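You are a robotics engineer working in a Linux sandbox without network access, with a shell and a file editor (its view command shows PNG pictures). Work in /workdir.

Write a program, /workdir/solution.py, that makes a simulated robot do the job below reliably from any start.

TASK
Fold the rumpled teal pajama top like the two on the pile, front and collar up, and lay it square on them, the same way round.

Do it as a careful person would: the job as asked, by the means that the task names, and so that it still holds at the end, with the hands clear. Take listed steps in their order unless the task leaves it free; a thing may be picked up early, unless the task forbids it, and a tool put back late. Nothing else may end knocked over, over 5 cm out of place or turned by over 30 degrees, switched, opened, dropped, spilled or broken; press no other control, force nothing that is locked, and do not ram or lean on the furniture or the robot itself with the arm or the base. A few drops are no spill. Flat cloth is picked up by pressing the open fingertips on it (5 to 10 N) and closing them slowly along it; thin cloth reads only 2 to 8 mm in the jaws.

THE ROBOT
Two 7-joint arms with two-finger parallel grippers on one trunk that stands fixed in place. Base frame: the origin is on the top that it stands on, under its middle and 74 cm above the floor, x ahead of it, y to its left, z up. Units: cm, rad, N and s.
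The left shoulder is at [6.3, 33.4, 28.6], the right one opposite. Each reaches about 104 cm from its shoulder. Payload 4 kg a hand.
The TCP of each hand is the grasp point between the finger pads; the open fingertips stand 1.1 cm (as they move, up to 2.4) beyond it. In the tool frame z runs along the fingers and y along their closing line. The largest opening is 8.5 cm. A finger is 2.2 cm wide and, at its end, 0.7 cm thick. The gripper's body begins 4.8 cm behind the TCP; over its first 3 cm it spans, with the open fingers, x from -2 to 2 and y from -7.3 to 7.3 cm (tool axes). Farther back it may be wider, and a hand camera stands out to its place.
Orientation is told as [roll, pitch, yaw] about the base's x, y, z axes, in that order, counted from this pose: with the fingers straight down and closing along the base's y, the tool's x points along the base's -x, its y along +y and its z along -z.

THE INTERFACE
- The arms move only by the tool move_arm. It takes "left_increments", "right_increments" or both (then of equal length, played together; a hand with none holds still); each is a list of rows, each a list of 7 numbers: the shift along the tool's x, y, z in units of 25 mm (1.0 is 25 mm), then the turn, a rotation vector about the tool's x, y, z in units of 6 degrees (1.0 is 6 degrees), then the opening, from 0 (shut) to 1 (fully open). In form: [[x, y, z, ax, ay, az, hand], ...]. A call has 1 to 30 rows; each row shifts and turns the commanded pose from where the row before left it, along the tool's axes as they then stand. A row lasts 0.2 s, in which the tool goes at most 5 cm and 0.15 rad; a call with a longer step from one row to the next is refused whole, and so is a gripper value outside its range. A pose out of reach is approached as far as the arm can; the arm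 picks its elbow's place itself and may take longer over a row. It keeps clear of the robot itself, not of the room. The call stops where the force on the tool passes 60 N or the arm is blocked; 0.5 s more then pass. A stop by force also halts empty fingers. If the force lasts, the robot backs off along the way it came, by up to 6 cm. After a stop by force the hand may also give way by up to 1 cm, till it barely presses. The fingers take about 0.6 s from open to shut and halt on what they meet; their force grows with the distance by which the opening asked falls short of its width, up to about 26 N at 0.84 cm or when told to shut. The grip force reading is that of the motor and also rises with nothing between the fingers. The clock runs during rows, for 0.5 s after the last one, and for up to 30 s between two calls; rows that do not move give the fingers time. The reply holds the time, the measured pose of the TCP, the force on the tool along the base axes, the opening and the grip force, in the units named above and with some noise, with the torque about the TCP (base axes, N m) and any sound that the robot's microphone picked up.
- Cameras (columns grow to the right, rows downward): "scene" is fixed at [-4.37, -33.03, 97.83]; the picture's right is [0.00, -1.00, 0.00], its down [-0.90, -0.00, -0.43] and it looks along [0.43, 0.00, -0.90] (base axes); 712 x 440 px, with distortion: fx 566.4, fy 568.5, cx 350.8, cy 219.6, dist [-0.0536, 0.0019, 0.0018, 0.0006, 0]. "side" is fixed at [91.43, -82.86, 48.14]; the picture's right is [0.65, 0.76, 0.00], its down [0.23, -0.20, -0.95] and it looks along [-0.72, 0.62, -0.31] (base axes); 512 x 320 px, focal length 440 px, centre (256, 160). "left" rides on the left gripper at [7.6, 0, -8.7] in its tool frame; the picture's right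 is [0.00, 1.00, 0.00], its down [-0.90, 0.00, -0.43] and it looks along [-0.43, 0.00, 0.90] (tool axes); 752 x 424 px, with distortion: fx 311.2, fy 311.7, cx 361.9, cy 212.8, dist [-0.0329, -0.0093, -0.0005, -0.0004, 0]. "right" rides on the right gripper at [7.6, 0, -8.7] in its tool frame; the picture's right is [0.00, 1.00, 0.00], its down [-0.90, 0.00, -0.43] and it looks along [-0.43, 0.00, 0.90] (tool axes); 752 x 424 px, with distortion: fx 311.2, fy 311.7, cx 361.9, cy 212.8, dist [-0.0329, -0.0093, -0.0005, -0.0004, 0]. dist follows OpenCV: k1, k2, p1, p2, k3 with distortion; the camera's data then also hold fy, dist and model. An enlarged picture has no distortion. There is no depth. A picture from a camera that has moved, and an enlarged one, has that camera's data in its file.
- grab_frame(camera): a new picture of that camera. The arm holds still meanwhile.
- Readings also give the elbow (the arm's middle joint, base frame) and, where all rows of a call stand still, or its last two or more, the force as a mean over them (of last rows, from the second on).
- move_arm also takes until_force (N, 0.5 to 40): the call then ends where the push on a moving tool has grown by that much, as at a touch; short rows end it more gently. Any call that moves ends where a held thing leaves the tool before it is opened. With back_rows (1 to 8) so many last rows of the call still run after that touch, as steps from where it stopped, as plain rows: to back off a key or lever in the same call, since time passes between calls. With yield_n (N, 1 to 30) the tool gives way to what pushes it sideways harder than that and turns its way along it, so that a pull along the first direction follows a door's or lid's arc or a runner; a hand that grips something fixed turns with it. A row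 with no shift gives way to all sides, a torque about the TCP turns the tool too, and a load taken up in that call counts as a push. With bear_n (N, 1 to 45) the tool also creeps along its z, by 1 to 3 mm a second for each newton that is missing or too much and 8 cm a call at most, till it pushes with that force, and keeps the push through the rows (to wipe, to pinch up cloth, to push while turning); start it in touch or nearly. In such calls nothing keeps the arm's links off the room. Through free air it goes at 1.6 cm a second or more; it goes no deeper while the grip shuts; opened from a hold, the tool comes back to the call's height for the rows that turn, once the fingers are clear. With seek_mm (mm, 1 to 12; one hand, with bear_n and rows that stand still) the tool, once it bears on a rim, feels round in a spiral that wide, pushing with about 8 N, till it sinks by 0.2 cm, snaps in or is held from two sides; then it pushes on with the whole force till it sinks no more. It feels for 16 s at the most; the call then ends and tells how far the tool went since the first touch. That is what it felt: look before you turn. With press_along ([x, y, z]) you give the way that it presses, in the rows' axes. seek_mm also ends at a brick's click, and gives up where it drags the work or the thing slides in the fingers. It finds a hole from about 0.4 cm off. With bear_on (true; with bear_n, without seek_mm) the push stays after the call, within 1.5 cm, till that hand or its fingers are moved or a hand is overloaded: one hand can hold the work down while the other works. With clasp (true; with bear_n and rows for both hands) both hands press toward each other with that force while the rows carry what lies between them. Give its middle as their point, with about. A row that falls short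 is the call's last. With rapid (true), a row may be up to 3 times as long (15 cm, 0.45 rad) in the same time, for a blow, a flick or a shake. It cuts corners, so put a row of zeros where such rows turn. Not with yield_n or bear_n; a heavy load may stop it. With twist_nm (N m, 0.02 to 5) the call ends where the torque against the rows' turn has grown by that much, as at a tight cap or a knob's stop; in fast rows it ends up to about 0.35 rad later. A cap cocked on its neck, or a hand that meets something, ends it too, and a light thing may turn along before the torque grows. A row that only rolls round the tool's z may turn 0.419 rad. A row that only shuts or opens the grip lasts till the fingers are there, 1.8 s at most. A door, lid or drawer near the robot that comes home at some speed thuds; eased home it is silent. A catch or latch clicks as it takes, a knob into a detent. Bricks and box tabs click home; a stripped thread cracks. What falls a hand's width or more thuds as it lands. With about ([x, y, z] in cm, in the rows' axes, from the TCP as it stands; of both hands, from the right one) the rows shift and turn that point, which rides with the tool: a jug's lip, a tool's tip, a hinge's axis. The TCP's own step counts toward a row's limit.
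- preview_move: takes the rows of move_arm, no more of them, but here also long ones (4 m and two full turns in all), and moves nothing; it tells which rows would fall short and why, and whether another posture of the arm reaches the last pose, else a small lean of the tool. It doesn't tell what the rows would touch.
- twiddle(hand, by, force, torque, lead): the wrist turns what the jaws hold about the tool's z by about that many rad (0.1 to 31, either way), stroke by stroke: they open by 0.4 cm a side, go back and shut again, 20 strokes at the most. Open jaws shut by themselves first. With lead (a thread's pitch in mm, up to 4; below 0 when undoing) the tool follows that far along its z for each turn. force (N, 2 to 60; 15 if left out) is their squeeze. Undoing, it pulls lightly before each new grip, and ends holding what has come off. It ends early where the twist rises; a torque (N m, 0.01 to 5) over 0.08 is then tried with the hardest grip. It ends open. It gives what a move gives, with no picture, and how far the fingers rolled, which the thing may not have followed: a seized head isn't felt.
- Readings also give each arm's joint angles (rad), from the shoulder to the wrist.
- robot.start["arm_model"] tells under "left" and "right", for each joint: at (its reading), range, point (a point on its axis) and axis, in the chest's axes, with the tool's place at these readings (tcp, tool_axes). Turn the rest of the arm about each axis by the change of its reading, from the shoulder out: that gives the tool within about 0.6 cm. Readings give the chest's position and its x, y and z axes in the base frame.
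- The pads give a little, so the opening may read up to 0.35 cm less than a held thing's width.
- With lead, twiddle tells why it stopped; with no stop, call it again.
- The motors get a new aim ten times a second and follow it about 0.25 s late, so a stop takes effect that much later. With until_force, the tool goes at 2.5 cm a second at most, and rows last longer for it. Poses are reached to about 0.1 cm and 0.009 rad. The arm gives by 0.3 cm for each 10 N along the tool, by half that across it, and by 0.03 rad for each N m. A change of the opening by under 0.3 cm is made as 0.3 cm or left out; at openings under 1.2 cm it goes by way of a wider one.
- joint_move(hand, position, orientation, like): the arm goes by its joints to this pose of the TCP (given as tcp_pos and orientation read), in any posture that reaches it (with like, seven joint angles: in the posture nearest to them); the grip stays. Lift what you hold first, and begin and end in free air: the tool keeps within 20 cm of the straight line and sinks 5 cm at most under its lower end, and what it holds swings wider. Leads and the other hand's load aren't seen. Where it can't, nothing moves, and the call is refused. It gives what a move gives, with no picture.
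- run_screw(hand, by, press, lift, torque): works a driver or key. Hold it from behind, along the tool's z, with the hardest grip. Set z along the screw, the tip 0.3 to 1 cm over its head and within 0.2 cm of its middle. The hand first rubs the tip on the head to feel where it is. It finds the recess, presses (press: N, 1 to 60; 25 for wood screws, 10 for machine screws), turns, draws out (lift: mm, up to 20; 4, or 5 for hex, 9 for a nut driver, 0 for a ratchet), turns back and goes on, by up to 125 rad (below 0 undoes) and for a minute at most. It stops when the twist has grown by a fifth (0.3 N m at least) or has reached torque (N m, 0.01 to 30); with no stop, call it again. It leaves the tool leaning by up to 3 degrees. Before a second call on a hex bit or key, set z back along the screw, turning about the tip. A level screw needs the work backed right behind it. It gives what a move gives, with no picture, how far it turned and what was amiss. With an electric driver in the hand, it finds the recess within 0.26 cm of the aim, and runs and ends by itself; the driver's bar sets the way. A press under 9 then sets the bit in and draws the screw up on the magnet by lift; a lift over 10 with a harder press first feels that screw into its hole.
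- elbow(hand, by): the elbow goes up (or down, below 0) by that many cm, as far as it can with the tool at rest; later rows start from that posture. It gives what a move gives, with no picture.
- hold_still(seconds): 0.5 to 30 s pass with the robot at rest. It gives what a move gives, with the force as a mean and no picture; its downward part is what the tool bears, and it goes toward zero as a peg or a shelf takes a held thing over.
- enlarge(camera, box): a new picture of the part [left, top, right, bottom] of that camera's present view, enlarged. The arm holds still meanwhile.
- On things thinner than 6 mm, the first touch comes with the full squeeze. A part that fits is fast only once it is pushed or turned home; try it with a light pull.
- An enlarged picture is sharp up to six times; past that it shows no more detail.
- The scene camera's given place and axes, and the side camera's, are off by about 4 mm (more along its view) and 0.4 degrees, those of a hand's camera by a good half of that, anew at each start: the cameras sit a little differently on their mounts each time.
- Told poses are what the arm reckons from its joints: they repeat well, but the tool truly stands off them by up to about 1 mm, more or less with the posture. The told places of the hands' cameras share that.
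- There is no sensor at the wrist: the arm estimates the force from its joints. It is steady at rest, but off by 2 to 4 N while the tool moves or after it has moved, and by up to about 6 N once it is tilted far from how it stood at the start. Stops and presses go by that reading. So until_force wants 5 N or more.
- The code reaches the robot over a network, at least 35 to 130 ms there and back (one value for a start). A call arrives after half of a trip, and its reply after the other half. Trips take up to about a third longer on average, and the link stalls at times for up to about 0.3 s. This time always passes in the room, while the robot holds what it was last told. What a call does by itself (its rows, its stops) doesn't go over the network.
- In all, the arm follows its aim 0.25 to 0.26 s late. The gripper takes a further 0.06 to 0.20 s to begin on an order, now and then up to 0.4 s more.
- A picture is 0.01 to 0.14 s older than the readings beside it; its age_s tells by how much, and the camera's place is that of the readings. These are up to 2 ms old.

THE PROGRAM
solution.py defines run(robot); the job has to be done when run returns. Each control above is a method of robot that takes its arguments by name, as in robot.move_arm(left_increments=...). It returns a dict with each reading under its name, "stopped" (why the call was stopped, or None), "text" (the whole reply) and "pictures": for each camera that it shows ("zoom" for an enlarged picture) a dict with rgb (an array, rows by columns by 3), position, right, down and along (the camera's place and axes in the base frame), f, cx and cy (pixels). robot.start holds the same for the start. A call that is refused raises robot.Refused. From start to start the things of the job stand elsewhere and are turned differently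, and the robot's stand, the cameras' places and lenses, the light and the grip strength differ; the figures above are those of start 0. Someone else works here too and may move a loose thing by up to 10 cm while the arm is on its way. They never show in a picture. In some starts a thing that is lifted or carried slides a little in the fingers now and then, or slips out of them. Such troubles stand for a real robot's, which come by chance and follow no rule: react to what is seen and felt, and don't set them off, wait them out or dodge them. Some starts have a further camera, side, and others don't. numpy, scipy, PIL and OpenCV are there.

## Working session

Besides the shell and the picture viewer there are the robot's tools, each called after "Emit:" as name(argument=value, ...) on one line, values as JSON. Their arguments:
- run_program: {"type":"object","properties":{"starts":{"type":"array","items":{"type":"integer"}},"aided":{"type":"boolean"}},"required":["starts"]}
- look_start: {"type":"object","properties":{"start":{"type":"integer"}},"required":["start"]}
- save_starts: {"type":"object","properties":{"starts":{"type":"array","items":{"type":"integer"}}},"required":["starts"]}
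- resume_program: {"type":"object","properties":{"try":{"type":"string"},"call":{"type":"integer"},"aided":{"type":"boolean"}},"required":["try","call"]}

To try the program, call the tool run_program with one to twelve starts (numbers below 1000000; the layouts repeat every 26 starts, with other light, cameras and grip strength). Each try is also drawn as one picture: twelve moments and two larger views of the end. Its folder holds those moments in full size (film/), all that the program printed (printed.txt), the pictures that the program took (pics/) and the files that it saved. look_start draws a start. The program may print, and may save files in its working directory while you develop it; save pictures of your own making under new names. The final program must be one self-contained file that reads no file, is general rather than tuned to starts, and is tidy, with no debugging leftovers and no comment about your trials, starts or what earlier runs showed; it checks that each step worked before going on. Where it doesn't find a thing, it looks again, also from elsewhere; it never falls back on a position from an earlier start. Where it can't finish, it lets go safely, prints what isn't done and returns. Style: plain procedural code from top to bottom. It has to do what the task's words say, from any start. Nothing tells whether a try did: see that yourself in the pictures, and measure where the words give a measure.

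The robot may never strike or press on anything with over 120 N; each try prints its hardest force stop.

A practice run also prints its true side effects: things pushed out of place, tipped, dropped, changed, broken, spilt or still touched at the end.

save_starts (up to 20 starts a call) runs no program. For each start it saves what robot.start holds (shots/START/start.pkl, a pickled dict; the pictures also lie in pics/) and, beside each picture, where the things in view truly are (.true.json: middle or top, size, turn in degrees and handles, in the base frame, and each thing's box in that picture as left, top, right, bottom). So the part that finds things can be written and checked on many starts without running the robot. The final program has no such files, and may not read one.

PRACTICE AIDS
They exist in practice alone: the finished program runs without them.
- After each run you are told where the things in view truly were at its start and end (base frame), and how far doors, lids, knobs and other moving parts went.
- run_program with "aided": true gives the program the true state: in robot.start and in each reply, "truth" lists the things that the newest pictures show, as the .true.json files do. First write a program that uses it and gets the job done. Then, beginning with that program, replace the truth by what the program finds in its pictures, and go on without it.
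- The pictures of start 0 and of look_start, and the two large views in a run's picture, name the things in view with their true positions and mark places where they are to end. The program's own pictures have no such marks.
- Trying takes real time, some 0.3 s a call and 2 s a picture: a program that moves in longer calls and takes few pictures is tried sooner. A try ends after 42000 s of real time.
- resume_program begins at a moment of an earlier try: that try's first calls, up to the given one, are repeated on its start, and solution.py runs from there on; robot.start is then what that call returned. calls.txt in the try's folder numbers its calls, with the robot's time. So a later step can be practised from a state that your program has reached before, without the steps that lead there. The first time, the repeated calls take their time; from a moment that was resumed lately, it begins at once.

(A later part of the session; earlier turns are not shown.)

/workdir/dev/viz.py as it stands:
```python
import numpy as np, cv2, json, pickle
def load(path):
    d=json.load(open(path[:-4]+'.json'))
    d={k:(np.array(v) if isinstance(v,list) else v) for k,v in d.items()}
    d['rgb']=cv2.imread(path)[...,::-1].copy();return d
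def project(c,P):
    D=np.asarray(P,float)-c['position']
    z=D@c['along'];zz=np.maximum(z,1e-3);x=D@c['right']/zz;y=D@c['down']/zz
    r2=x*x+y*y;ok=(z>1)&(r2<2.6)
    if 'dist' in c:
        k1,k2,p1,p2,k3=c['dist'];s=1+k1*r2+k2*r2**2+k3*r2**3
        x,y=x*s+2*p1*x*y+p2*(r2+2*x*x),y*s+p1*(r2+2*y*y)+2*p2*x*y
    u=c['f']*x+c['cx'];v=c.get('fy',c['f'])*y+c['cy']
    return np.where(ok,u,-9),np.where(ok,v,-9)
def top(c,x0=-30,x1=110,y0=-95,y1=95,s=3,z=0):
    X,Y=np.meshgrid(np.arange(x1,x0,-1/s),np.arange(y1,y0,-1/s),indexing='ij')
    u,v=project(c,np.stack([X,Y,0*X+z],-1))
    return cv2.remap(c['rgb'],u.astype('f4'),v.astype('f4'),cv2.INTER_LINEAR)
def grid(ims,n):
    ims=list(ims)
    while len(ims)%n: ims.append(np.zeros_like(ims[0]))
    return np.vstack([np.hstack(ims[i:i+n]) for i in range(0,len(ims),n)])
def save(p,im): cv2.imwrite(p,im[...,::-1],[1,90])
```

```bash
cd /workdir/dev; cat see.py act.py
```

```text
from core import *
from scipy import ndimage
from scipy.optimize import least_squares
#---
SCALE, ORIGIN = 3, np.array([-60.0, -110.0])
GRID = np.stack(np.mgrid[0:540, 0:660], -1) / SCALE + ORIGIN
PILE_TOP, PILE_SEEN, FOLDED = 4.2, (17.7, 21.3), (18.9, 22.9)


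def at(frame, points):
    """Base coordinates of points [across, along] of a frame [x, y, heading]."""
    frame, points = np.asarray(frame, float), np.asarray(points, float)
    return frame[..., :2] + points[..., :1] * way(frame[..., 2] - 90) + points[..., 1:] * way(frame[..., 2])


def within(frame, points):
    return (points - frame[:2]) @ np.transpose([way(frame[2] - 90), way(frame[2])])


def line(corners, step=1.0):
    corners = np.asarray(corners, float)
    legs = [np.linspace(a, b, int(norm(b - a) / step) + 2)[:-1] for a, b in zip(corners, corners[1:])]
    return np.vstack(legs + [corners[-1:]])


def box(width, length):
    return np.array([[-1, -1], [1, -1], [1, 1], [-1, 1], [-1, -1]]) * [width / 2, length / 2]


def sample(field, points):
    return ndimage.map_coordinates(field, np.moveaxis((points - ORIGIN) * SCALE, -1, 0), order=1, mode="nearest")


def paint(corners):
    cells = np.round((corners - ORIGIN)[:, ::-1] * SCALE * 8).astype(np.int32)
    return cv2.fillPoly(np.zeros(GRID.shape[:2], np.uint8), [cells], 1, shift=3) > 0


def distance(mask):
    """How far each cell is outside the mask, in cm; below zero inside it."""
    outside, inside = (cv2.distanceTransform(m.astype(np.uint8), cv2.DIST_L2, 5) for m in (~mask, mask))
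    return np.clip(np.where(mask, 0.5 - inside, outside - 0.5) / SCALE, -300, 300)


def grow(mask, cm):
    return distance(mask) < cm


def blur(field, cm):
    return cv2.GaussianBlur(field.astype(np.float32), (0, 0), cm * SCALE)


def largest(mask):
    labels, count = ndimage.label(mask)
    return ndimage.binary_fill_holes(labels == np.argmax(np.bincount(labels[mask]))) if count else mask


def area(mask):
    return mask.sum() / SCALE**2


def outline(mask):
    contours, _ = cv2.findContours(mask.astype(np.uint8), cv2.RETR_EXTERNAL, cv2.CHAIN_APPROX_NONE)
    return max(contours, key=len)[:, 0, ::-1] / SCALE + ORIGIN


def overhead(picture, z):
    """A hand's picture redrawn from above for things at height z, and how steeply it sees each cell (0: not at all)."""
    ray = np.dstack([GRID, np.full(GRID.shape[:2], z)]) - picture["position"]
    depth = np.maximum(ray @ picture["along"], 1)
    x, y = ray @ picture["right"] / depth, ray @ picture["down"] / depth
    k1, k2, p1, p2, k3 = picture.get("dist", np.zeros(5))
    r = x * x + y * y
    bend = 1 + r * (k1 + r * (k2 + r * k3))
    u = picture["cx"] + picture["f"] * (x * bend + 2 * p1 * x * y + p2 * (r + 2 * x * x))
    v = picture["cy"] + picture.get("fy", picture["f"]) * (y * bend + 2 * p2 * x * y + p1 * (r + 2 * y * y))
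    rows, columns = picture["rgb"].shape[:2]
    past_fingers = y < np.interp(abs(x), [0.29, 0.31, 0.47, 0.7], [0.6, 0.12, 0.12, 0.4])
    seen = past_fingers & (r < 2) & (u > 2) & (u < columns - 3) & (v > 2) & (v < rows - 3)
    seen &= blockers_clear(picture["position"])
    rgb = cv2.remap(picture["rgb"], u.astype(np.float32), v.astype(np.float32), cv2.INTER_LINEAR)
    return np.log(rgb.astype(np.float32) + 4), seen * -ray[..., 2] / norm(ray, axis=2)


def blockers_clear(eye):
    """The cells that are not hidden from the eye by the robot's post or the feet of its arms."""
    clear = True
    for foot in FEET:
        ray = GRID - eye[:2]
        part = np.clip(ray @ (foot - eye[:2]) / (np.sum(ray * ray, 2) + 1e-6), 0, 1)
        clear = clear & (norm(eye[:2] + part[..., None] * ray - foot, axis=2) > 6)
    return clear


def is_teal(colour):
    red, green, blue = np.moveaxis(colour, -1, 0)
    return (green > red + 0.1) & (blue > red) & (green > blue - 0.25) & (green > 3.2)


def best_run(values):
    total = np.concatenate([[0], np.cumsum(values)])
    last = np.argmax(total - np.minimum.accumulate(total))
    return slice(last - np.argmin(total[last::-1]), last)


def find_table(pictures):
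    """The rectangle that best holds the smooth, wood-coloured cells."""
    light, seen = [], []
    for picture in pictures:
        colour, steep = overhead(picture, 0)
        red, blue = blur(colour[..., 0] - colour[..., 1], 0.5), blur(colour[..., 2] - colour[..., 1], 0.5)
        gx, gy = np.gradient(blur(colour[..., 1], 0.4), 1 / SCALE)
        xx, xy, yy = blur(gx * gx, 1), blur(gx * gy, 1), blur(gy * gy, 1)
        mottle = (xx + yy - np.hypot(xx - yy, 2 * xy)) / 2
        wood = (mottle < 0.028**2) & (red > -0.02) & (red < 0.45) & (blue < -0.06) & (blue > -0.8) & (steep > 0.55)
        light.append(np.where(wood, colour[..., 1], 0))
        cloth = grow(blur(is_teal(colour) & (red < -0.25), 2) > 0.6, 4)
        seen.append((steep > 0.55) & ~cloth)
    light = np.array(light)
    votes = np.sum(np.where(light > np.percentile(light[light > 0], 70) - 0.42, 1.5, -1) * seen, 0)
    votes = np.clip(2 * votes[::3, ::3], -1, 1.5).ravel()
    best = None
    for heading in range(90):
        frame = np.array([0, 0, heading])
        cells = np.histogram2d(*within(frame, GRID[::3, ::3].reshape(-1, 2)).T, 340, [[-170, 170]] * 2, weights=votes)[0]
        along = slice(170, 200)
        for _ in range(3):
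            across = best_run(cells[:, along].sum(1))
            along = best_run(cells[across].sum(0))
        if best is None or cells[across, along].sum() > best[0]:
            a, b = [across.start - 170, across.stop - 170], [along.start - 170, along.stop - 170]
            best = cells[across, along].sum(), at(frame, [[a[i], b[j]] for i, j in ((0, 0), (1, 0), (1, 1), (0, 1))])
    return grow(paint(best[1]), 0.5)


def fit(field, shape, guess):
    """The frame that lays the shape's points best on the zero line of a distance field."""
    return least_squares(lambda frame: sample(field, at(frame, shape)), guess, loss="cauchy", f_scale=0.8, x_scale=[1, 1, 4]).x


def misfit(field, shape, frame):
    return np.minimum(abs(sample(field, at(frame, shape))), 4).mean()


def redness(picture, table):
    """How much redder than the wood each cell on the table is at the pile's height; nan where it is not seen."""
    colour, steep = overhead(picture, PILE_TOP - 0.4)
    red = blur(colour @ [1, -0.7, 0], 0.3)
    seen = (steep > 0.55) & table
    wood = red[seen & (colour[..., 0] > colour[..., 2])]
    return np.where(seen, red - np.median(wood) if len(wood) > 3000 else 0, np.nan)


def spot_pile(pictures, table, ruled_out):
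    red = np.array([redness(picture, table) for picture in pictures])
    red = np.nansum(np.clip(red, 0, 0.15), 0) / np.maximum(np.isfinite(red).sum(0), 1)
    return GRID.reshape(-1, 2)[np.argmax(blur(red, 5) * ~ruled_out)]


def find_pile(picture, table, near):
    """The frame of the pile's upper top, heading toward its collar; None if it isn't plainly there."""
    red = redness(picture, table)
    away = norm(GRID - near, axis=2)
    inner, outer = red[(away < 11) & (red > -0.15)], red[(away > 17) & (away < 28) & (red > -0.15)]
    if min(len(inner), len(outer)) < 500:
        return None
    orange = red > 0.45 * np.percentile(inner, 60) + 0.55 * np.median(outer)
    top = largest(grow(~grow(~orange, 0.8), 0.8) & (away < 28))
    top = largest(~grow(~grow(top, 2.5), 2.5))
    whale = largest(~grow(~(top & ~orange), 1))
    if not 250 < area(top) < 480 or area(whale) < 8:
        return None
    middle, field, shape = GRID[top].mean(0), distance(top), line(box(*PILE_SEEN))
    heading = angle(middle - GRID[whale].mean(0))
    frame = min((fit(field, shape, [*middle, heading + turn]) for turn in (-15, 15)), key=lambda f: misfit(field, shape, f))
    if misfit(field, shape, frame) > 0.8 or abs(frame[2] - heading) > 40:
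        return None
    return np.array([*at(frame, [0, 0.5]), frame[2]])


def find_top(pictures, table, z):
    """The teal top's outline and print, and the points at which it runs out of sight; None if it isn't seen."""
    colour, steep = overhead(pictures[0], z)
    for picture in pictures[1:]:
        other, steeper = overhead(picture, z)
        colour, steep = np.where((steeper > steep)[..., None], other, colour), np.maximum(steep, steeper)
    teal = (blur(is_teal(colour), 0.3) > 0.5) & (steep > 0.5) & grow(table, 3)
    core = largest(teal & (colour[..., 1] > colour[..., 0] + 0.25) & table)
    if area(core) < 60:
        return None
    near = ndimage.binary_propagation(core, mask=grow(teal, 1.2))
    mask = largest(~grow(~grow(teal & near, 1.2), 1.2))
    white = (steep > 0.5) & ~teal & (colour[..., 0] > np.median(colour[core][:, 0]) + 0.35)
    rim = outline(mask)
    cut = rim[sample(distance(steep <= 0.5), rim) < 1]
    return SimpleNamespace(mask=mask, field=distance(mask), rim=rim, middle=GRID[mask].mean(0), white=white.astype(float), cut=cut)


def inward(top, point, radius=4.0):
    """The way from a point of the outline into the cloth, and how much of the circle round it is cloth."""
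    ring = np.array([r * way(a) for r in np.linspace(1, radius, 6) for a in range(0, 360, 10)])
    inside = sample(top.field, point + ring) < 0
    return unit(ring[inside].sum(0)), inside.mean()


def edge_along(top, start, direction):
    """Where a line from inside the cloth leaves it."""
    points = start + np.outer(np.arange(0, 40, 0.1), direction)
    return points[np.argmax(sample(top.field, points) > 0)]


def fit_box(top, guess, size):
    """The frame and the size of the rectangle that fits the outline."""
    shape = line(box(1, 1), 0.05)
    found = least_squares(lambda v: sample(top.field, at(v, shape * v[3:])), [*guess, *size],
                          loss="cauchy", f_scale=0.6, x_scale=[1, 1, 4, 1, 1]).x
    return found[:3], found[3:]


WHALE = range(25, 29)
HEM = line([(-15.9, 20), (-15.4, 0), (15.4, 0), (15.9, 20)])
SHOULDERS = line([(-14, 38.2), (-5.3, 42.5), (0, 41.4), (5.3, 42.5), (14, 38.2)])


def corners(top):
    return cv2.approxPolyDP(cv2.convexHull(top.rim.astype(np.float32)), 0.8, True)[:, 0].astype(float)


def find_hem(top):
    """The frame of the hem, heading toward the collar, if it and both sides lie straight; else None."""
    frames = []
    for p, q in permutations(corners(top), 2):
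        heading = angle(q - p) + 90
        if abs(norm(q - p) - 30) < 6 and 9 < (top.middle - p) @ way(heading) < 26:
            frames.append(fit(top.field, HEM, [*(p + q) / 2, heading]))
    frames = [frame for frame in frames if misfit(top.field, HEM, frame) < 0.8 and within(frame, top.rim)[:, 1].min() > -2.5]
    return min(frames, key=lambda frame: misfit(top.field, HEM, frame), default=None)


def shows_print(top, frame, along):
    return sample(top.white, at(frame, [(a, b) for a in range(-4, 5) for b in along])).mean() > 0.3


def lies_flat(top, frame):
    across = within(frame, top.rim)[:, 0]
    return misfit(top.field, SHOULDERS, frame) < 1.5 and area(top.mask) > 1280 and min(across.max(), -across.min()) > 17.5


def cuff_likeness(top, point):
    """Near 1 where a corner is one end of a straight edge as long as a cuff, with both its ends square; else 0."""
    best = 0
    for other in corners(top):
        if 6 < norm(other - point) < 11:
            middle, half = (point + other) / 2, norm(other - point) / 2 + 0.9
            frame = [*middle, nearest(angle(other - point) + 90, angle(top.middle - middle))]
            shape = np.array([(-half, 1.6), (half, 1.6), (-half / 2, 0), (0, 0), (half / 2, 0)])
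            best = max(best, 1 - abs(sample(top.field, at(frame, shape))).max() / 1.3)
    return best
from see import *
#---
AHEAD, BEHIND = ((45, 58), (-5, 66), (-45, 42)), ((120, 30), (-140, 30))


def park(rig, hand, work):
    """Takes an idle hand out to its side, away from where the work is."""
    side = 1 if hand == "left" else -1
    out = way(side * np.clip(side * bearing(hand, work) + 80, 50, 115))
    pose = np.array([*(SHOULDER[hand][:2] + 38 * out), 32, angle(out) + 180, OPEN, *(15 * out)])
    if norm(rig.pose[hand][:2] - pose[:2]) > 12:
        swing(rig, hand, pose)


def picture_from(rig, hand, pose):
    swing(rig, hand, pose)
    play(rig, {hand: [shifted(rig.pose[hand], gap=OPEN)] * 2})
    return rig.robot.grab_frame(camera=hand)["pictures"][hand]


def survey(rig, spots):
    """Pictures by both hands of spots (outward bearing, distance) round their shoulders."""
    def view(hand, out, away):
        return view_pose(hand, SHOULDER[hand][:2] + away * way(out if hand == "left" else -out), 52)
    for hand in sorted(HANDS, key=lambda h: -abs(rig.pose[h][1])):
        swing(rig, hand, view(hand, *AHEAD[0]))
    pictures = []
    for hand in HANDS:
        pictures += [picture_from(rig, hand, view(hand, *spot)) for spot in spots]
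        swing(rig, hand, view(hand, *AHEAD[0]))
    return pictures


def snap(rig, target, height=55):
    """A picture of a place from above, by the hand that sees it best."""
    poses = {h: view_pose(h, target, height) for h in HANDS}
    hand = min(poses, key=lambda h: arm_shape(h, poses[h], poses[h][None, 5:])[0][0] * 20 + abs(norm(target - SHOULDER[h][:2]) - 48))
    park(rig, OTHER[hand], target)
    return picture_from(rig, hand, poses[hand])


def look(rig, target, z=0.4, height=55):
    """Finds the top near a place, looking again wherever it runs out of sight."""
    pictures = []
    for _ in range(3):
        pictures.append(snap(rig, target, height))
        top = find_top(pictures, rig.table, z)
        if top is None or len(top.cut) < 3:
            break
        point = top.cut[np.argmax(norm(top.cut - top.middle, axis=1))]
        target = point + 4 * unit(point - top.middle)
    return top


def support(rig, point):
    return PILE_TOP if np.all(abs(within(rig.pile, point)) < np.divide(PILE_SEEN, 2)) else 0.0


def pinch(rig, grips, depth, gap, turns):
    """Takes up the cloth at grips (point, direction). True if every hand then holds it.

    With a depth, one finger presses that far inside an edge and the other sweeps the edge up. Without, both close on the point."""
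    lead = gap / 2 if depth else 0
    points = {}
    for hand, (point, into) in grips.items():
        z = support(rig, point + into * depth) + 0.12 - 0.1 * min(rig.misses, 2)
        points[hand] = np.array([*(point + into * (depth - lead)), z, finger_yaw(hand, point, into, turns[hand]), gap])
    leans, _ = choose_leans(points, level=True)
    drawn_back = 5.67 - np.sqrt(5.7**2 - (gap / 2 - 0.5) ** 2)
    poses = {}
    for hand, point in points.items():
        poses[hand] = shifted(np.array([*point, *leans[hand]]), rise=1.1 * np.sin(np.radians(norm(leans[hand]))) - drawn_back)
        if OTHER[hand] not in grips:
            park(rig, OTHER[hand], point)
    for hand in sorted(grips, key=lambda h: norm(rig.pose[h][:2] - poses[h][:2])):
        swing(rig, hand, shifted(poses[hand], rise=HOVER))
    down = {h: [shifted(poses[h], rise=rise) for rise in (6.5, 1.6, 0.7, 0)] for h in grips}
    closing = {h: [shifted(poses[h], grips[h][1] * lead * part, drawn_back * part, left)
                   for part, left in ((0.3, 0.45 * gap), (1, 0))] for h in grips}
    if play(rig, down) and play(rig, closing) and all(holds(rig, hand) for hand in grips):
        rig.misses = 0
        return True
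    note(rig, "MISS", [rig.reply[h + "_finger_gap"] for h in grips])  #dbg
    rig.misses += 1
    let_go(rig, grips)
    return False


def let_go(rig, hands):
    play(rig, {h: [shifted(rig.pose[h], rise=rise, gap=3.5) for rise in (0.3, 0.6, 4, HOVER)] for h in hands})


def carry(rig, paths, onward, sweep=3.5, step=4.5):
    """Takes the held cloth along the paths, then opens and strokes the loose end flat. False if that was cut short."""
    release = ((0.3, 0, 1.5), (1, 0, 2.5), (1 + sweep / 2, 0, 2.5), (1 + sweep, 0.2, 2.5), (1 + 1.3 * sweep, 4, 2.5), (1 + 1.3 * sweep, HOVER, 2.5))
    ends = {h: [paths[h][-1] + [*(onward[h] * s), rise, 0, gap] for s, rise, gap in release] for h in paths}
    if glide(rig, {h: list(paths[h]) + ends[h] for h in paths}, step):
        return True
    if any(holds(rig, hand) for hand in paths):
        glide(rig, {h: [paths[h][-1] + [0, 0, 3, 0, 0]] for h in paths})
    let_go(rig, paths)
    return False
```

```bash
cd /workdir/dev; cat plan.py steps.py
```

```text
from act import *
#---
HALF = [(15.4, 0), (16, 24), (20, 24), (21.5, 32), (14, 38.8), (5.3, 42.5), (0, 41.4)]
FLAT = np.vstack([line(np.vstack([HALF, np.multiply(HALF[::-1], [-1, 1]), HALF[:1]]), 7), [(a, b) for a in (-6, 6) for b in (10, 20, 30)]])
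HEM_GRIP, COLLAR_GRIP, FOLD_LINE, STACK_MIDDLE = 13.6, 6.7, 9.4, 7.7
AXLE, RUN_IN = 6.5, 6


def set_pile(rig, pile):
    """Notes the pile's place, and how far each cell is from it, from the robot's feet and from the table's edge."""
    rig.pile = pile
    rig.off_pile = distance(paint(at(pile, box(*FOLDED))))
    feet = np.min([norm(GRID - foot, axis=2) for foot in FEET], 0) - 5.5
    rig.clear = np.minimum(rig.off_pile, feet)
    rig.floor = np.minimum(-distance(rig.table), feet)
    rig.room = np.minimum(rig.floor, rig.off_pile)


def shortfall(field, points, margin):
    return np.maximum(margin - sample(field, points), 0).max(-1)


def over_feet(frames, middle, size):
    """How deep the robot's feet would stand in a rectangle of each frame."""
    away = np.array(FEET) - at(frames, [0, middle])[..., None, :]
    across, along = (abs(np.sum(away * way(frames[..., None, 2] - turn), -1)) for turn in (90, 0))
    return np.maximum(np.minimum(size[0] / 2 - across, size[1] / 2 - along) + 4, 0).max(-1)


@lru_cache(maxsize=None)
def reach_map(hand, z):
    cells = GRID[4::9, 4::9]
    points = np.column_stack([cells.reshape(-1, 2), np.full(cells.size // 2, z)])
    cost = np.min([lean @ lean / 2000 + arm_shape(hand, points, lean[None])[0] for lean in LEANS[::5]], 0)
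    return cv2.resize(cost.reshape(cells.shape[:2]), (9 * cells.shape[1], 9 * cells.shape[0]))


def reach(hand, points, z=1):
    """How hard it is for a hand to be at these points."""
    return sample(reach_map(hand, z), points)


def places(rig, step=3):
    """Frames all over the free part of the table."""
    cells = GRID[::step * SCALE, ::step * SCALE][rig.room[::step * SCALE, ::step * SCALE] > 0]
    cells = cells[np.minimum(reach("left", cells), reach("right", cells)) < 6]
    return np.array([[*cell, heading] for heading in range(-180, 180, 10) for cell in cells])


def cheapest(frames, rough, exact, count=24):
    """The best frame: the roughly best few of each heading are given their exact cost."""
    order = np.argsort(rough)
    short = np.concatenate([order[frames[order, 2] == heading][:2] for heading in np.unique(frames[:, 2])])
    return min(((exact(frames[k], k), frames[k]) for k in short[np.argsort(rough[short])][:count]), key=lambda pair: pair[0])


def lay_paths(starts, frame, across, hang):
    """For each hand the points [x, y, z, part of the turn made] that lift the cloth, hang it and draw it out; and the turn."""
    middle, top = np.mean(list(starts.values()), 0), at(frame, [0, hang + RUN_IN - 2])
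    before = {hand: starts[hand] - middle for hand in starts}
    after = {hand: at(frame, [across[hand], 0]) - frame[:2] for hand in starts}
    turn = nearest(angle(after["left"]), 90, 360) - nearest(angle(before["left"]), 90, 360) if len(starts) == 2 else 0
    paths = {}
    for hand in starts:
        paths[hand] = []
        for part, rise in ((0, 0), (0.3, 0.55), (0.65, 0.95), (1, 1), (1, 1.002), (1, 1)):
            offset = way(angle(before[hand]) + part * turn) * (norm(before[hand]) * (1 - part) + norm(after[hand]) * part)
            paths[hand].append([*(middle + (top - middle) * part + offset), 12 + (hang - 12) * rise, part])
        paths[hand] += [[*at(frame, [across[hand], b]), z, 1] for b, z in ((hang - 7.6, hang - 9), (3.4, 3), (0, 1))]
    return {hand: np.array(path) for hand, path in paths.items()}, turn


def grip_points(grips):
    return {hand: np.array([*(edge + into), 0.2, angle(into) + 90]) for hand, (edge, into) in grips.items()}


def lay_effort(grips, frame, across, hang):
    paths, _ = lay_paths({hand: grip[0] for hand, grip in grips.items()}, frame, across, hang)
    return sum(choose_leans({hand: path[k] for hand, path in paths.items()})[1] for k in (2, 3, 7, 8))


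def lay_cost(rig, frames, across, hang):
    """A rough cost of drawing the cloth out to each of the frames."""
    cost = sum(reach(h, at(frames, [a, 0])) + reach(h, at(frames, [a, hang + RUN_IN - 2]), hang) for h, a in across.items())
    if len(across) == 2:
        cost += np.maximum(-np.sign(across["right"]) * way(frames[:, 2])[:, 0] - 0.1, 0) * 6
    return cost + 0.15 * shortfall(rig.room, at(frames[:, None], [[a, hang + RUN_IN - 2] for a in (-8, 0, 8)]), 2)


def plan_lay(rig, grips, across, hang, shape, later):
    """Where to draw the cloth out so that its likely shape has room and the two points `later` are within reach."""
    frames = places(rig)
    rough = 0.5 * shortfall(rig.room, at(frames[:, None], shape), 4) + over_feet(frames, shape[:, 1].max() / 2, (16, shape[:, 1].max())) + lay_cost(rig, frames, across, hang)
    rough += np.minimum(*(reach(h, at(frames, later[0])) + reach(OTHER[h], at(frames, later[1])) for h in HANDS))
    rough += 0.5 * shortfall(rig.room, at(frames[:, None], later), 6)
    return cheapest(frames, rough, lambda frame, k: rough[k] + lay_effort(grips, frame, across, hang))


def share(grips, ends=()):
    """The cost and the order of hands with which two grips are best taken, and carried to their ends."""
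    def cost(hands):
        taking = choose_leans(grip_points(dict(zip(hands, grips))), level=True)[1]
        return taking + sum(choose_leans(dict(zip(hands, pair)))[1] for pair in ends)
    return min((cost(hands), hands) for hands in (HANDS, HANDS[::-1]))


def fold_effort(frame):
    """How hard the three folds are on the arms with the top lying flat at a frame."""
    def grip(a, b, heading):
        return at(frame, [a, b]), way(frame[2] + heading)

    def spots(z, *points):
        return [np.array([*at(frame, point), z]) for point in points]
    cost = sum(share([grip(s * 15.4, 2.2, s * 90), grip(s * 20, 30, s * 90)], [spots(2, (s * 2, 2.2), (-s, 30.5))])[0] for s in (1, -1))
    over = [spots(z, (-COLLAR_GRIP, b), (COLLAR_GRIP, b)) for b, z in ((19, 15), (-3, 2))]
    return cost + share([grip(s * COLLAR_GRIP, 42, 180) for s in (-1, 1)], over)[0]


def fold_room(rig, frames):
    """How far the flat top at each frame, or the fingers that fold it, would be short of room."""
    fingers = [(s * a, b) for s in (1, -1) for a, b in ((15.4, 2.2), (20, 30), (COLLAR_GRIP, 42), (COLLAR_GRIP, -3), (HEM_GRIP, -1))]
    cloth = at(frames[:, None], FLAT)
    cost = shortfall(rig.room, cloth, 0.5) + 0.1 * shortfall(rig.room, cloth, 5) + over_feet(frames, 20, (30, 40))
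    for failed in rig.avoided:
        cost += 3 * (norm(frames[:, :2] - failed[:2], axis=1) + abs(nearest(frames[:, 2] - failed[2], 0, 360)) / 4 < 12)
    return cost + 0.5 * shortfall(rig.clear, at(frames[:, None], fingers), 4.5)


def stack_at(frame):
    return np.array([*at(frame, [0, STACK_MIDDLE]), frame[2] + 180])


def half_extent(size, edge):
    return size[1] / 2 if edge == 180 else size[0] / 2


def tow_route(rig, stack, goal, edge, climbing):
    """The cheapest way to tow the folded top by the middle of one edge: its cost, the hand and the poses of the axle.

    Towed cloth trails like a cart with its axle behind its middle, so a route is made of turns about that axle and straight runs."""
    lead, aim = stack[2] + edge, goal[2] + edge
    first, last = stack[:2] - AXLE * way(lead), goal[:2] - AXLE * way(aim)
    half = half_extent(FOLDED, edge)
    runs = np.repeat([2 * half + 8, 2 * half, 1.2 * half, 0.5 * half], 81)
    turning = last - runs[:, None] * way(aim)
    via = (first + turning) / 2 + np.tile(np.mgrid[-4:5, -4:5].reshape(2, -1).T * 7.0, (4, 1))
    out = nearest(angle(via - first), lead, 360)
    on = nearest(angle(turning - via), out, 360)
    end = nearest(aim, on, 360)
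    keys = [(first, lead), (first, out), (via, out), (via, on), (turning, on), (turning, end), (last, end)]
    keys = np.stack([np.column_stack([np.broadcast_to(p, via.shape), np.broadcast_to(h, len(via))]) for p, h in keys], 1)
    poses = np.concatenate([np.linspace(keys[:, k], keys[:, k + 1], 5, axis=1)[:, 1:] for k in range(6)], 1)
    cloth = at(poses[:, :, None], line(box(2 * half_extent(FOLDED[::-1], edge), 2 * half), 12) + [0, AXLE])
    steps = np.diff(keys, axis=1)
    cost = (0.3 * shortfall(rig.floor, cloth, 0) + over_feet(poses, AXLE, (19, 20))).max(1)
    cost += abs(steps[..., 2]).sum(1) / 130 + norm(steps[..., :2], axis=2).sum(1) / 100
    cost += 0.5 * shortfall(rig.off_pile, cloth[:, :20] if climbing else cloth, 0).max(1) + abs(steps[:, 4, 2]) * np.exp(-runs / 15) / 12
    hitch = at(poses, [0, AXLE + half - 2])
    costs = np.array([cost + reach(hand, hitch).max(1) for hand in HANDS]) + (0 if edge == 180 else 1.5)
    hand, best = np.unravel_index(np.argmin(costs), costs.shape)
    return costs[hand, best], HANDS[hand], keys[best]


def plan_tow(rig, stack):
    """The cost of getting the folded top onto the pile, and the first tow of it: the hand, the edge and the route."""
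    plans = []
    for edge in (180, 90, -90):
        stage = np.array([*(rig.pile[:2] - (2 * half_extent(FOLDED, edge) + 4) * way(rig.pile[2] + edge)), rig.pile[2]])
        if edge != 180 and sample(rig.floor, stage[None, :2])[0] < 5:
            continue
        cost, hand, route = tow_route(rig, stack, rig.pile, edge, True)
        plans.append((cost, hand, edge, route))
        if min(plan[0] for plan in plans) > 3.5:
            rest = tow_route(rig, stage, rig.pile, edge, True)[0] + 0.7
            for other in (180, 90, -90):
                cost, hand, route = tow_route(rig, stack, stage, other, False)
                plans.append((cost + rest, hand, other, route))
    return min(plans, key=lambda plan: plan[0])


def work_cost(rig, frame):
    return 2 * fold_room(rig, frame[None])[0] + 0.5 * fold_effort(frame) + 0.7 * plan_tow(rig, stack_at(frame))[0]


def plan_work(rig, grips, across):
    """Where to lay the top out by its hem so that it can be folded and towed to the pile; and the cost."""
    frames = places(rig, 2)
    flats = np.column_stack([at(frames, [0, -2.3]), frames[:, 2]])
    rough = 2 * fold_room(rig, flats) + 0.5 * lay_cost(rig, frames, across, 43) + abs(nearest(frames[:, 2] + 180 - rig.pile[2], 0, 360)) / 150
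    for a, b in (((15, 2), (21, 29)), ((-15, 2), (-21, 29)), ((-7, 41), (7, 41)), ((-7, -2), (7, -2))):
        rough += 0.5 * np.minimum(*(reach(h, at(flats, a)) + reach(OTHER[h], at(flats, b)) for h in HANDS))
    return cheapest(frames, rough, lambda frame, k: work_cost(rig, flats[k]) + 0.5 * lay_effort(grips, frame, across, 43))
from plan import *
#---
def locate_pile(rig, pictures):
    """Looks closely at the likeliest places in the pictures until one is the pile."""
    ruled_out = ~rig.table
    for _ in range(3):
        near = spot_pile(pictures, rig.table, ruled_out)
        if check_pile(rig, near):
            return True
        ruled_out = ruled_out | (norm(GRID - near, axis=2) < 18)
    return False


def check_pile(rig, near):
    for shift in (0, 8):
        pile = find_pile(snap(rig, near + shift * way(angle(near) + 90), 45), rig.table, near)
        note(rig, "pile", near, pile, rig.robot.pile)  #dbg
        if pile is not None:
            set_pile(rig, pile)
            return True
    return False


def search(rig, z=0.4):
    """Finds the top where it should be, or else anywhere on the table."""
    top = look(rig, rig.expected, z)
    for spots in (AHEAD, BEHIND):
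        if top is None:
            glimpse = find_top(survey(rig, spots), rig.table, z)
            top = glimpse and look(rig, glimpse.middle, z)
    if top:
        rig.expected = top.middle
    return top


def lay(rig, grips, frame, across, hang, depth):
    """Lifts the cloth by the grips, lets it hang and draws it out on the table so that it trails along the frame."""
    paths, turn = lay_paths({hand: point + into * depth for hand, (point, into) in grips.items()}, frame, across, hang)
    closing = frame[2] + (90 if len(grips) == 1 else 0)
    turns = {hand: nearest(closing - angle(grips[hand][1]), turn) for hand in grips}
    note(rig, "lay", {h: g[0] for h, g in grips.items()}, frame, list(across.values()), hang, "turn", np.array(list(turns.values())))  #dbg
    if not pinch(rig, grips, depth, 3, turns):
        return False
    paths = {h: [np.array([*point[:3], rig.pose[h][3] + turns[h] * point[3], 0]) for point in paths[h]] for h in grips}
    done = carry(rig, paths, dict.fromkeys(grips, -way(frame[2])), 3.5 if depth else 0)
    rig.expected = at(frame, [0, 20]) if done else np.mean([rig.pose[hand][:2] for hand in grips], 0)
    rig.released = [rig.pose[hand][:2] for hand in grips] if done else []
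    return done


def corner_grip(top, corner):
    """The grip that closes across the cloth a little way in from a corner."""
    into = inward(top, corner)[0]
    return corner + 2.2 * into, way(angle(into) + 90)


def taking_cost(rig, grips):
    crowded = sum(max(4 - sample(rig.clear, edge[None])[0], 0) + max(1 - sample(rig.floor, edge[None])[0], 0) for edge, _ in grips.values())
    return choose_leans(grip_points(grips), level=True)[1] + 0.5 * crowded


def lay_by_hem(rig, top, frame):
    """Lays the top out front down by the two ends of its hem. False if they can't be taken."""
    flip = -1 if shows_print(top, frame, WHALE) else 1
    plans = []
    for hands in (HANDS, HANDS[::-1]):
        sides = dict(zip(hands, (-HEM_GRIP, HEM_GRIP)))
        grips = {h: (edge_along(top, at(frame, [a, 9]), -way(frame[2])), way(frame[2])) for h, a in sides.items()}
        taking = taking_cost(rig, grips)
        if taking < 5:
            across = {h: flip * a * 1.02 for h, a in sides.items()}
            cost, place = plan_work(rig, grips, across)
            note(rig, "hem option", hands, flip, taking, cost, place)  #dbg
            plans.append((cost + taking, cost, grips, place, across))
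    if plans:
        _, cost, grips, place, across = min(plans, key=lambda plan: plan[0])
        rig.good_enough = max(rig.good_enough, cost + 2)
        lay(rig, grips, place, across, 43, 2.3)
    return bool(plans)


def is_fresh(rig, point):
    return all(norm(point - old) > 12 for old in rig.released)


def lay_by_ends(rig, top):
    """Stretches the top between two far corners and draws it out. False if it has no such corners."""
    pairs = [(p, q) for p, q in combinations(corners(top), 2) if norm(p - q) > 40 and (is_fresh(rig, p) or is_fresh(rig, q))]
    options = []
    for pair in pairs:
        for hands in (HANDS, HANDS[::-1]):
            grips = {hand: corner_grip(top, p) for hand, p in zip(hands, pair)}
            taking = taking_cost(rig, grips)
            if taking < 5:
                options.append((taking - norm(pair[0] - pair[1]) + sum(15 * inward(top, p)[1] - 3 * cuff_likeness(top, p) for p in pair), grips))
    if not options:
        return False
    grips = min(options, key=lambda option: option[0])[1]
    half = min(norm(grips["left"][0] - grips["right"][0]) + 2.5, 44.5) / 2
    shape = np.vstack([line(box(44, 4), 8), line(box(30, 32), 8) + [0, 17], [(0, 12), (0, 22)]])
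    sides = [{"left": -s * half, "right": s * half} for s in (1, -1)]
    plans = [(*plan_lay(rig, grips, across, 41, shape, [(-HEM_GRIP, 33), (HEM_GRIP, 33)]), across) for across in sides]
    _, place, across = min(plans, key=lambda plan: plan[0])
    rig.stretches += lay(rig, grips, place, across, 41, 0)
    return True


def lay_by_corner(rig, top):
    """Lifts the top by its most pointed corner and trails it out, which untwists it and brings another corner to the far end."""
    options = []
    for corner in corners(top):
        pointed = 0.5 * norm(corner - top.middle) - 25 * inward(top, corner)[1] + 8 * cuff_likeness(top, corner)
        taking, hand = min((taking_cost(rig, {hand: corner_grip(top, corner)}), hand) for hand in HANDS)
        options.append((taking - pointed + 12 * (not is_fresh(rig, corner)), {hand: corner_grip(top, corner)}))
    grips = sorted(options, key=lambda option: option[0])[rig.misses // 2 % len(options)][1]
    across = dict.fromkeys(grips, 0)
    shape = np.vstack([line([(-10, 46), (-10, 22), (0, 0), (10, 22), (10, 46), (-10, 46)], 7), [(0, 24), (0, 36)]])
    _, place = plan_lay(rig, grips, across, 53, shape, [(0, -2), (0, 47)])
    lay(rig, grips, place, across, 53, 0)
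    rig.stretches = 0


def spread_out(rig):
    """Works the top until it lies flat, front down and with room to be folded. Its outline and frame, or None."""
    for _ in range(14):
        top = search(rig)
        if top is None:
            return None
        frame = find_hem(top)
        note(rig, "STATE mid", top.middle, 0.5, "area", area(top.mask), "hem", frame, *([] if frame is None else ["misfit", misfit(top.field, HEM, frame), misfit(top.field, SHOULDERS, frame), "reach", within(frame, top.rim)[:, 0].min(), within(frame, top.rim)[:, 0].max(), "print", shows_print(top, frame, WHALE), "work", work_cost(rig, frame)]))  #dbg
        if frame is not None and rig.misses < 3:
            if lies_flat(top, frame) and not shows_print(top, frame, WHALE) and work_cost(rig, frame) < rig.good_enough:
                return top, fit(top.field, np.vstack([HEM, SHOULDERS]), frame)
            if lay_by_hem(rig, top, frame):
                continue
        opening_up = rig.stretches == 0 or rig.stretches < 3 and area(top.mask) > 780
        if not (opening_up and rig.misses < 3 and lay_by_ends(rig, top)):
            lay_by_corner(rig, top)
    return None


def turn_over(rig, grips, ends, turns, heights, onward, depth, gap):
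    """Takes two edges and brings them over in arcs to their ends [x, y, z]."""
    hands = share(grips, [ends])[1]
    if not pinch(rig, dict(zip(hands, grips)), depth, gap, dict(zip(hands, turns))):
        return False
    paths = {}
    for hand, end, turn, height in zip(hands, ends, turns, heights):
        start = rig.pose[hand]
        paths[hand] = [np.array([*(start[:2] + (end[:2] - start[:2]) * (1 - np.cos(t)) / 2),
                                 start[2] + (end[2] - start[2]) * t / np.pi + height * np.sin(t), start[3] + turn * t / np.pi, 0])
                       for t in np.linspace(0, np.pi, 8)[1:]]
    return carry(rig, paths, dict.fromkeys(hands, onward))


def fold_side(rig, top, frame, side):
    """Folds one side and its sleeve over the back, by the hem's corner and the sleeve's end."""
    over = -side * way(frame[2] - 90)
    hem = edge_along(top, at(frame, [side * 5, 2.2]), -over)
    a, b = (within(frame, top.rim) * [side, 1]).T
    tip = np.argmax(np.where(b > 20, a, 0))
    cuff = edge_along(top, at(frame, [side * 5, np.clip(b[tip] - 2, 29, 32)]), -over)
    most = np.clip(12 * (a[tip] - 20), 0, 35)
    slant = np.clip(nearest(angle(inward(top, cuff, 2.3)[0]) - angle(over), 0, 360), -most, most)
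    into = way(angle(over) + slant)
    (hem_a, hem_b), (cuff_a, cuff_b) = within(frame, np.array([hem + 2.3 * over, cuff + 2.3 * into])) * [side, 1]
    ends = [(2 * FOLD_LINE - hem_a, hem_b), (max(2 * FOLD_LINE + 1 - cuff_a, -2.5), cuff_b + 0.5)]
    ends = [np.array([*at(frame, [side * a, b]), 1.4]) for a, b in ends]
    note(rig, "side", side, hem_a, hem_b, cuff_a, cuff_b, slant)  #dbg
    return turn_over(rig, [(hem, over), (cuff, into)], ends, (0, -2 * slant), (3.5, 0.6 * (cuff_a - FOLD_LINE) + 1), over, 2.3, 3)


def fold_across(rig, top, frame):
    """Brings the collar end over the hem, so that the front faces up."""
    back = -way(frame[2])
    edges = [edge_along(top, at(frame, [a, 30]), -back) for a in (-COLLAR_GRIP, COLLAR_GRIP)]
    ends = [np.array([*at(frame, [a, -1]), 1.8]) for a in (-COLLAR_GRIP, COLLAR_GRIP)]
    return turn_over(rig, [(edge, back) for edge in edges], ends, (0, 0), (14, 14), back, 3.2, 3.5)


def side_edge(side, folded):
    return line([(side * FOLD_LINE, 38), (side * FOLD_LINE, 1)] if side in folded else [(side * 15.9, 20), (side * 15.4, 1)])


def fold(rig, top, frame):
    """Makes the three folds, checking each. The frame of the folded top, or None."""
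    folded = []
    while rig.misses < 3:
        if len(folded) == 2:
            fold_across(rig, top, frame)
            if not rig.misses:
                return stack_at(frame)
        else:
            side = -1 if folded else 1
            fold_side(rig, top, frame, side)
            folded += [] if rig.misses else [side]
        top = look(rig, at(frame, [0, 21]), 0.6)
        if top is None:
            return None
        edges = [side_edge(side, folded) for side in (1, -1) if folded != [side]]
        frame = fit(top.field, np.vstack(edges + [line([(-8, 0), (8, 0)]), SHOULDERS[abs(SHOULDERS[:, 0]) < 7]]), frame)
        note(rig, "FOLDED mid", top.middle, 0.6, folded, frame, *[-sample(top.field, at(frame, side_edge(s, folded)))[::9] for s in (1, -1)])  #dbg
        if max(misfit(top.field, side_edge(side, folded), frame) for side in (1, -1)) > 1.2:
            return None
    rig.avoided.append(frame)
    rig.misses = 0
    return None


def see_stack(rig, guess, z):
    """The folded top's outline, frame and size, if it is there and neat; else None."""
    top = look(rig, guess[:2], z, 45)
    if top is None:
        return None
    rig.expected = top.middle
    shape = line(box(1, 1), 0.05)
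    fits = [fit_box(top, [*top.middle, guess[2] + turn], FOLDED) for turn in (0, -25, 25)]
    frame, size = min(fits, key=lambda found: misfit(top.field, shape * found[1], found[0]))
    sticking_out = (abs(within(frame, top.rim)) - size / 2).max()
    note(rig, "STACK mid", top.middle, z, frame, size, "misfit", misfit(top.field, shape * size, frame), "out", sticking_out, "on pile", within(rig.pile, frame[:2]), nearest(frame[2] - rig.pile[2], 0, 360), rig.robot.pile)  #dbg
    neat = np.all(abs(size - FOLDED) < 3) and sticking_out < 2 and shows_print(top, frame, range(-5, 0))
    return (top, frame, size) if neat else None


def tow(rig, top, stack, size, hand, edge, route):
    """Tows the folded top by the middle of one edge along a route, lifting that edge where it climbs the pile."""
    ahead = way(stack[2] + edge)
    hitch = AXLE + half_extent(size, edge) - (1.3 if edge == 180 else 2.5)
    if not pinch(rig, {hand: (edge_along(top, stack[:2], ahead), -ahead)}, 3, 4, {hand: route[:, 2].max() + route[:, 2].min() - 2 * route[0, 2]}):
        return stack
    poses = line(route * [1, 1, 0.3], 3) / [1, 1, 0.3]
    points = at(poses, [0, hitch])
    heights = np.interp(sample(rig.off_pile, points), [3.5, 14.5], [9, 2.5])
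    path = [np.array([*point, z, rig.pose[hand][3] + pose[2] - route[0, 2], 0]) for point, z, pose in zip(points, heights, poses)]
    onward = way(route[-1, 2])
    path[-1:] = [path[-1] - [*onward, 0, 0, 0], path[-1] + [0, 0, support(rig, points[-1] - 3 * onward) + 2.5 - heights[-1], 0, 0]]
    carry(rig, {hand: path}, {hand: onward}, 0)
    return np.array([*at(route[-1], [0, AXLE]), route[-1, 2] - edge])


def bring_to_pile(rig, stack):
    """Tows the folded top until it lies square on the pile."""
    for _ in range(8):
        raised = sample(rig.off_pile, stack[None, :2])[0] < -3
        if not raised and not check_pile(rig, rig.pile[:2]):
            note(rig, "pile not confirmed")  #dbg
        seen = see_stack(rig, stack, 1.5 + PILE_TOP * raised)
        if seen is None:
            return False
        top, stack, size = seen
        if raised:
            return True
        cost, hand, edge, route = plan_tow(rig, stack)
        if abs(np.diff(route[:, 2])).sum() > 70 and norm(route[-1, :2] - route[-2, :2]) > 25:
            route = route[:-1]
        note(rig, "tow", cost, hand, edge, route.ravel())  #dbg
        stack = tow(rig, top, stack, size, hand, edge, route)
    return False


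def do_job(rig):
    """Returns what isn't done, or None."""
    pictures = []
    for spots in (AHEAD, BEHIND, AHEAD):
        pictures += survey(rig, spots)
        rig.table = find_table(pictures)
        if locate_pile(rig, pictures):
            break
    else:
        return "the pile was not found, so the top is not folded"
    glimpse = find_top(pictures, rig.table, 2)
    rig.expected = glimpse.middle if glimpse else rig.pile[:2]
    for _ in range(1):
        flat = spread_out(rig)
        if flat is None:
            return "the top could not be spread out, so it is not folded"
        stack = fold(rig, *flat)
        if stack is not None and bring_to_pile(rig, stack):
            return None
    return "the top does not lie neatly folded on the pile"


def run(robot):
    rig = SimpleNamespace(robot=robot, reply=robot.start, misses=0, stretches=0, released=[], avoided=[], good_enough=4,
                          pose={hand: read_pose(robot.start, hand, robot.start[hand + "_finger_gap"]) for hand in HANDS})
    try:
        undone = do_job(rig)
    except robot.Refused as refusal:
        undone = f"the robot refused a move: {refusal}"
    print("Not done: " + undone if undone else "The top lies folded on the pile.")
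```

```bash
cd /workdir/dev; cat seq.py notes.sh dbg.py build.py; ls ../runs | tail -15; ls ../runs/021_start1 | head -20
```

```text
import sys,glob,pickle,re
from viz import *
# usage: seq.py ncols size half runglob[:kinds] : merged pictures that precede a STATE/FOLDED/STACK note
n=int(sys.argv[1]);W=int(sys.argv[2]);H0=float(sys.argv[3]);ims=[]
def merged(C,m,H,z):
    s=W/(2*H);X,Y=np.meshgrid(m[0]+H-np.arange(W)/s,m[1]+H-np.arange(W)/s,indexing='ij');P=np.stack([X,Y,0*X+z],-1);out=np.zeros((W,W,3),'u1');best=np.zeros((W,W))
    for k,c in enumerate(C):
        u,v=project(c,P);x=(u-c['cx'])/c['f'];y=(v-c['cy'])/c['f']
        q=((u>0)&(u<750)&(v>0)&(v<422))*(1-k*.01+(y<np.interp(abs(x),[0.29,0.31,0.47,0.7],[0.6,0.12,0.12,0.4])))
        im=cv2.remap(c['rgb'],u.astype('f4'),v.astype('f4'),cv2.INTER_LINEAR);out[q>best]=im[q>best];best=np.maximum(best,q)
    return out
for g in sys.argv[4:]:
  g,_,kinds=g.partition(':');kinds=kinds or 'STATE|FOLDED|STACK|STRIP'
  for d in sorted(glob.glob('/workdir/runs/'+g.replace('_','_start'))):
    pics=[];miss=''
    for l in open(d+'/log.txt'):
        m=re.match(r'#(\d+) pic (p\d+) (\w+)',l)
        if m: pics.append(m)
        if l.startswith('>> MISS'): miss=' M'
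        k=re.match(r'>> (%s)'%kinds,l)
        if k and pics:
            D=[pickle.load(open(f'{d}/{p[2]}_{p[3]}.pkl','rb')) for p in pics[-3:]];T=D[-1][1];H=H0*(.55 if k[1]=='STACK' else 1)
            v=re.search(r'mid \[ *([-\d.]+) +([-\d.]+) *\] ([\d.]+)',l);m=np.round([float(v[1]),float(v[2])]);z=float(v[3])
            s=W/(2*H);t=merged([x[0] for x in D],m,H,z)
            if T:
                for i,p in enumerate(T['own_corners']+[T['neck']]): cv2.circle(t,(int((m[1]+H-p[1])*s),int((m[0]+H-p[0])*s)),2,[(255,0,0),(255,0,0),(255,255,0),(255,255,0),(255,0,255)][i],-1)
            cv2.putText(t,d.split('start')[1]+' #'+pics[-1][1]+' %d,%d'%tuple(m)+miss,(3,13),0,.45,(255,0,0),2 if W>250 else 1);ims.append(t);cur=(t,m,H,s)
        if l.startswith('>> lay') and 'STATE' in kinds and ims:
            t,m,H,s=cur
            for a,b in re.findall(r'array\(\[ *([-\d.]+) *, *([-\d.]+)',l): cv2.circle(t,(int((m[1]+H-float(b))*s),int((m[0]+H-float(a))*s)),6,(0,0,255),1)
        if l.startswith('>>'): pics=[];miss=miss if 'MISS' in l else ''
save('/tmp/a.jpg',grid(ims,n))
#!/bin/bash
grep -E "${2:->>|REFUSED|!}" /workdir/runs/$1/log.txt | sed -E "s/\{'name'.*'centre': (\[[^]]*\]).*'yaw': ([-0-9.]*).*/pile \1 \2/; s/array//g; s/np.float64//g; s/([0-9]\.[0-9]{2})[0-9]+/\1/g; s/[()']//g; s/  +/ /g" | cut -c1-200
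import time,pickle,os
import numpy as np
from types import SimpleNamespace
np.set_printoptions(suppress=True,linewidth=200)
class Spy:
    """wraps the robot, logs calls"""
    def __init__(s,robot):
        s._r=robot;s.log=open('log.txt','a');s.start=robot.start;s.Refused=robot.Refused;s.truth=robot.start.get('truth');s.t=robot.start.get('time',0) or 0;s.n=0;s.k=0;s.pile=None;s.seen(robot.start)
    def say(s,*a): print(*a,file=s.log,flush=True)
    def seen(s,r):
        s.truth=r.get('truth') or s.truth
        for t in s.truth or []:
            if t['name'].startswith('folded') and t['centre'][2]>2: s.pile=t
    def shirt(s):
        for t in s.truth or []:
            if t['name'].startswith('teal'): return t
    def __getattr__(s,name):
        f=getattr(s._r,name)
        def g(**kw):
            t=time.time()
            try: r=f(**kw)
            except s.Refused as e: s.say('REFUSED',name,e);raise
            s.seen(r)
            if name=='preview_move': return r
            s.k+=1
            if name in('grab_frame','enlarge'):
                s.n+=1;c=list(r['pictures'].values())[0];T=s.shirt();pickle.dump((c,T),open(f"p{s.n:02d}_{kw['camera']}.pkl",'wb'))
                s.say(f"#{s.k} pic p{s.n:02d} {kw['camera']}",*([T['own_corners'],'neck',T['neck'],'open',T['lies_open'],'top',T['top_z']] if T else []));return r
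            hs=[h for h in('left','right') if h+'_increments' in kw or kw.get('hand')==h]
            n=len(kw.get(hs[0]+'_increments',[])) if hs else 0
            s.say(f"#{s.k} {name} t={r['time']:.1f} (+{r['time']-s.t:.1f}, {n} rows) real {time.time()-t:.0f}s",r['stopped'] or '');s.t=r['time']
            for h in hs: s.say('    ',h[0],r[h+'_tcp_pos'],np.degrees(r[h+'_orientation']).round(),'F',r[h+'_force'],'gap',r[h+'_finger_gap'],r[h+'_grasp_force'],'q',np.round(r[h+'_joint angles'],1))
            for l in r['text'].split('\n'):
                if not l.startswith(('left_','right_','time','chest')) and 'joints allow a turn' not in l: s.say('     !',l[:250])
            return r
        return g
def startno(): return int(os.getcwd().split('start')[-1].split('_')[0])
import sys,re
mode=sys.argv[1] if len(sys.argv)>1 else 'dev'
parts=[]
for n in ('core','see','act','plan','steps'):
    s=open(f'/workdir/dev/{n}.py').read()
    if '#---\n' in s: s=s.split('#---\n',1)[1]
    if mode=='final': s='\n'.join(l for l in s.split('\n') if '#dbg' not in l)
    parts.append(s.strip('\n'))
out='\n\n\n'.join(parts)+'\n'
if mode!='final':
    out+='''

import sys; sys.path.insert(0,'/workdir/dev')
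from dbg import *
_run=run
def run(robot): _run(Spy(robot))
'''
    if len(sys.argv)>2: out+=open(sys.argv[2]).read()
open('/workdir/solution.py','w').write(out);compile(out,'s','exec');print(len(out.split('\n')),'lines')
020_start1
020_start15
020_start4
021_start0
021_start1
021_start10
021_start14
021_start15
021_start2
021_start23
021_start24
021_start25
021_start4
021_start5
021_start6
calls.txt
film
film.png
log.txt
p01_left.pkl
p02_left.pkl
p03_left.pkl
p04_right.pkl
p05_right.pkl
p06_right.pkl
p07_right.pkl
p08_right.pkl
p09_right.pkl
p10_left.pkl
p11_right.pkl
p12_left.pkl
p13_right.pkl
p14_left.pkl
p15_right.pkl
p16_right.pkl
```

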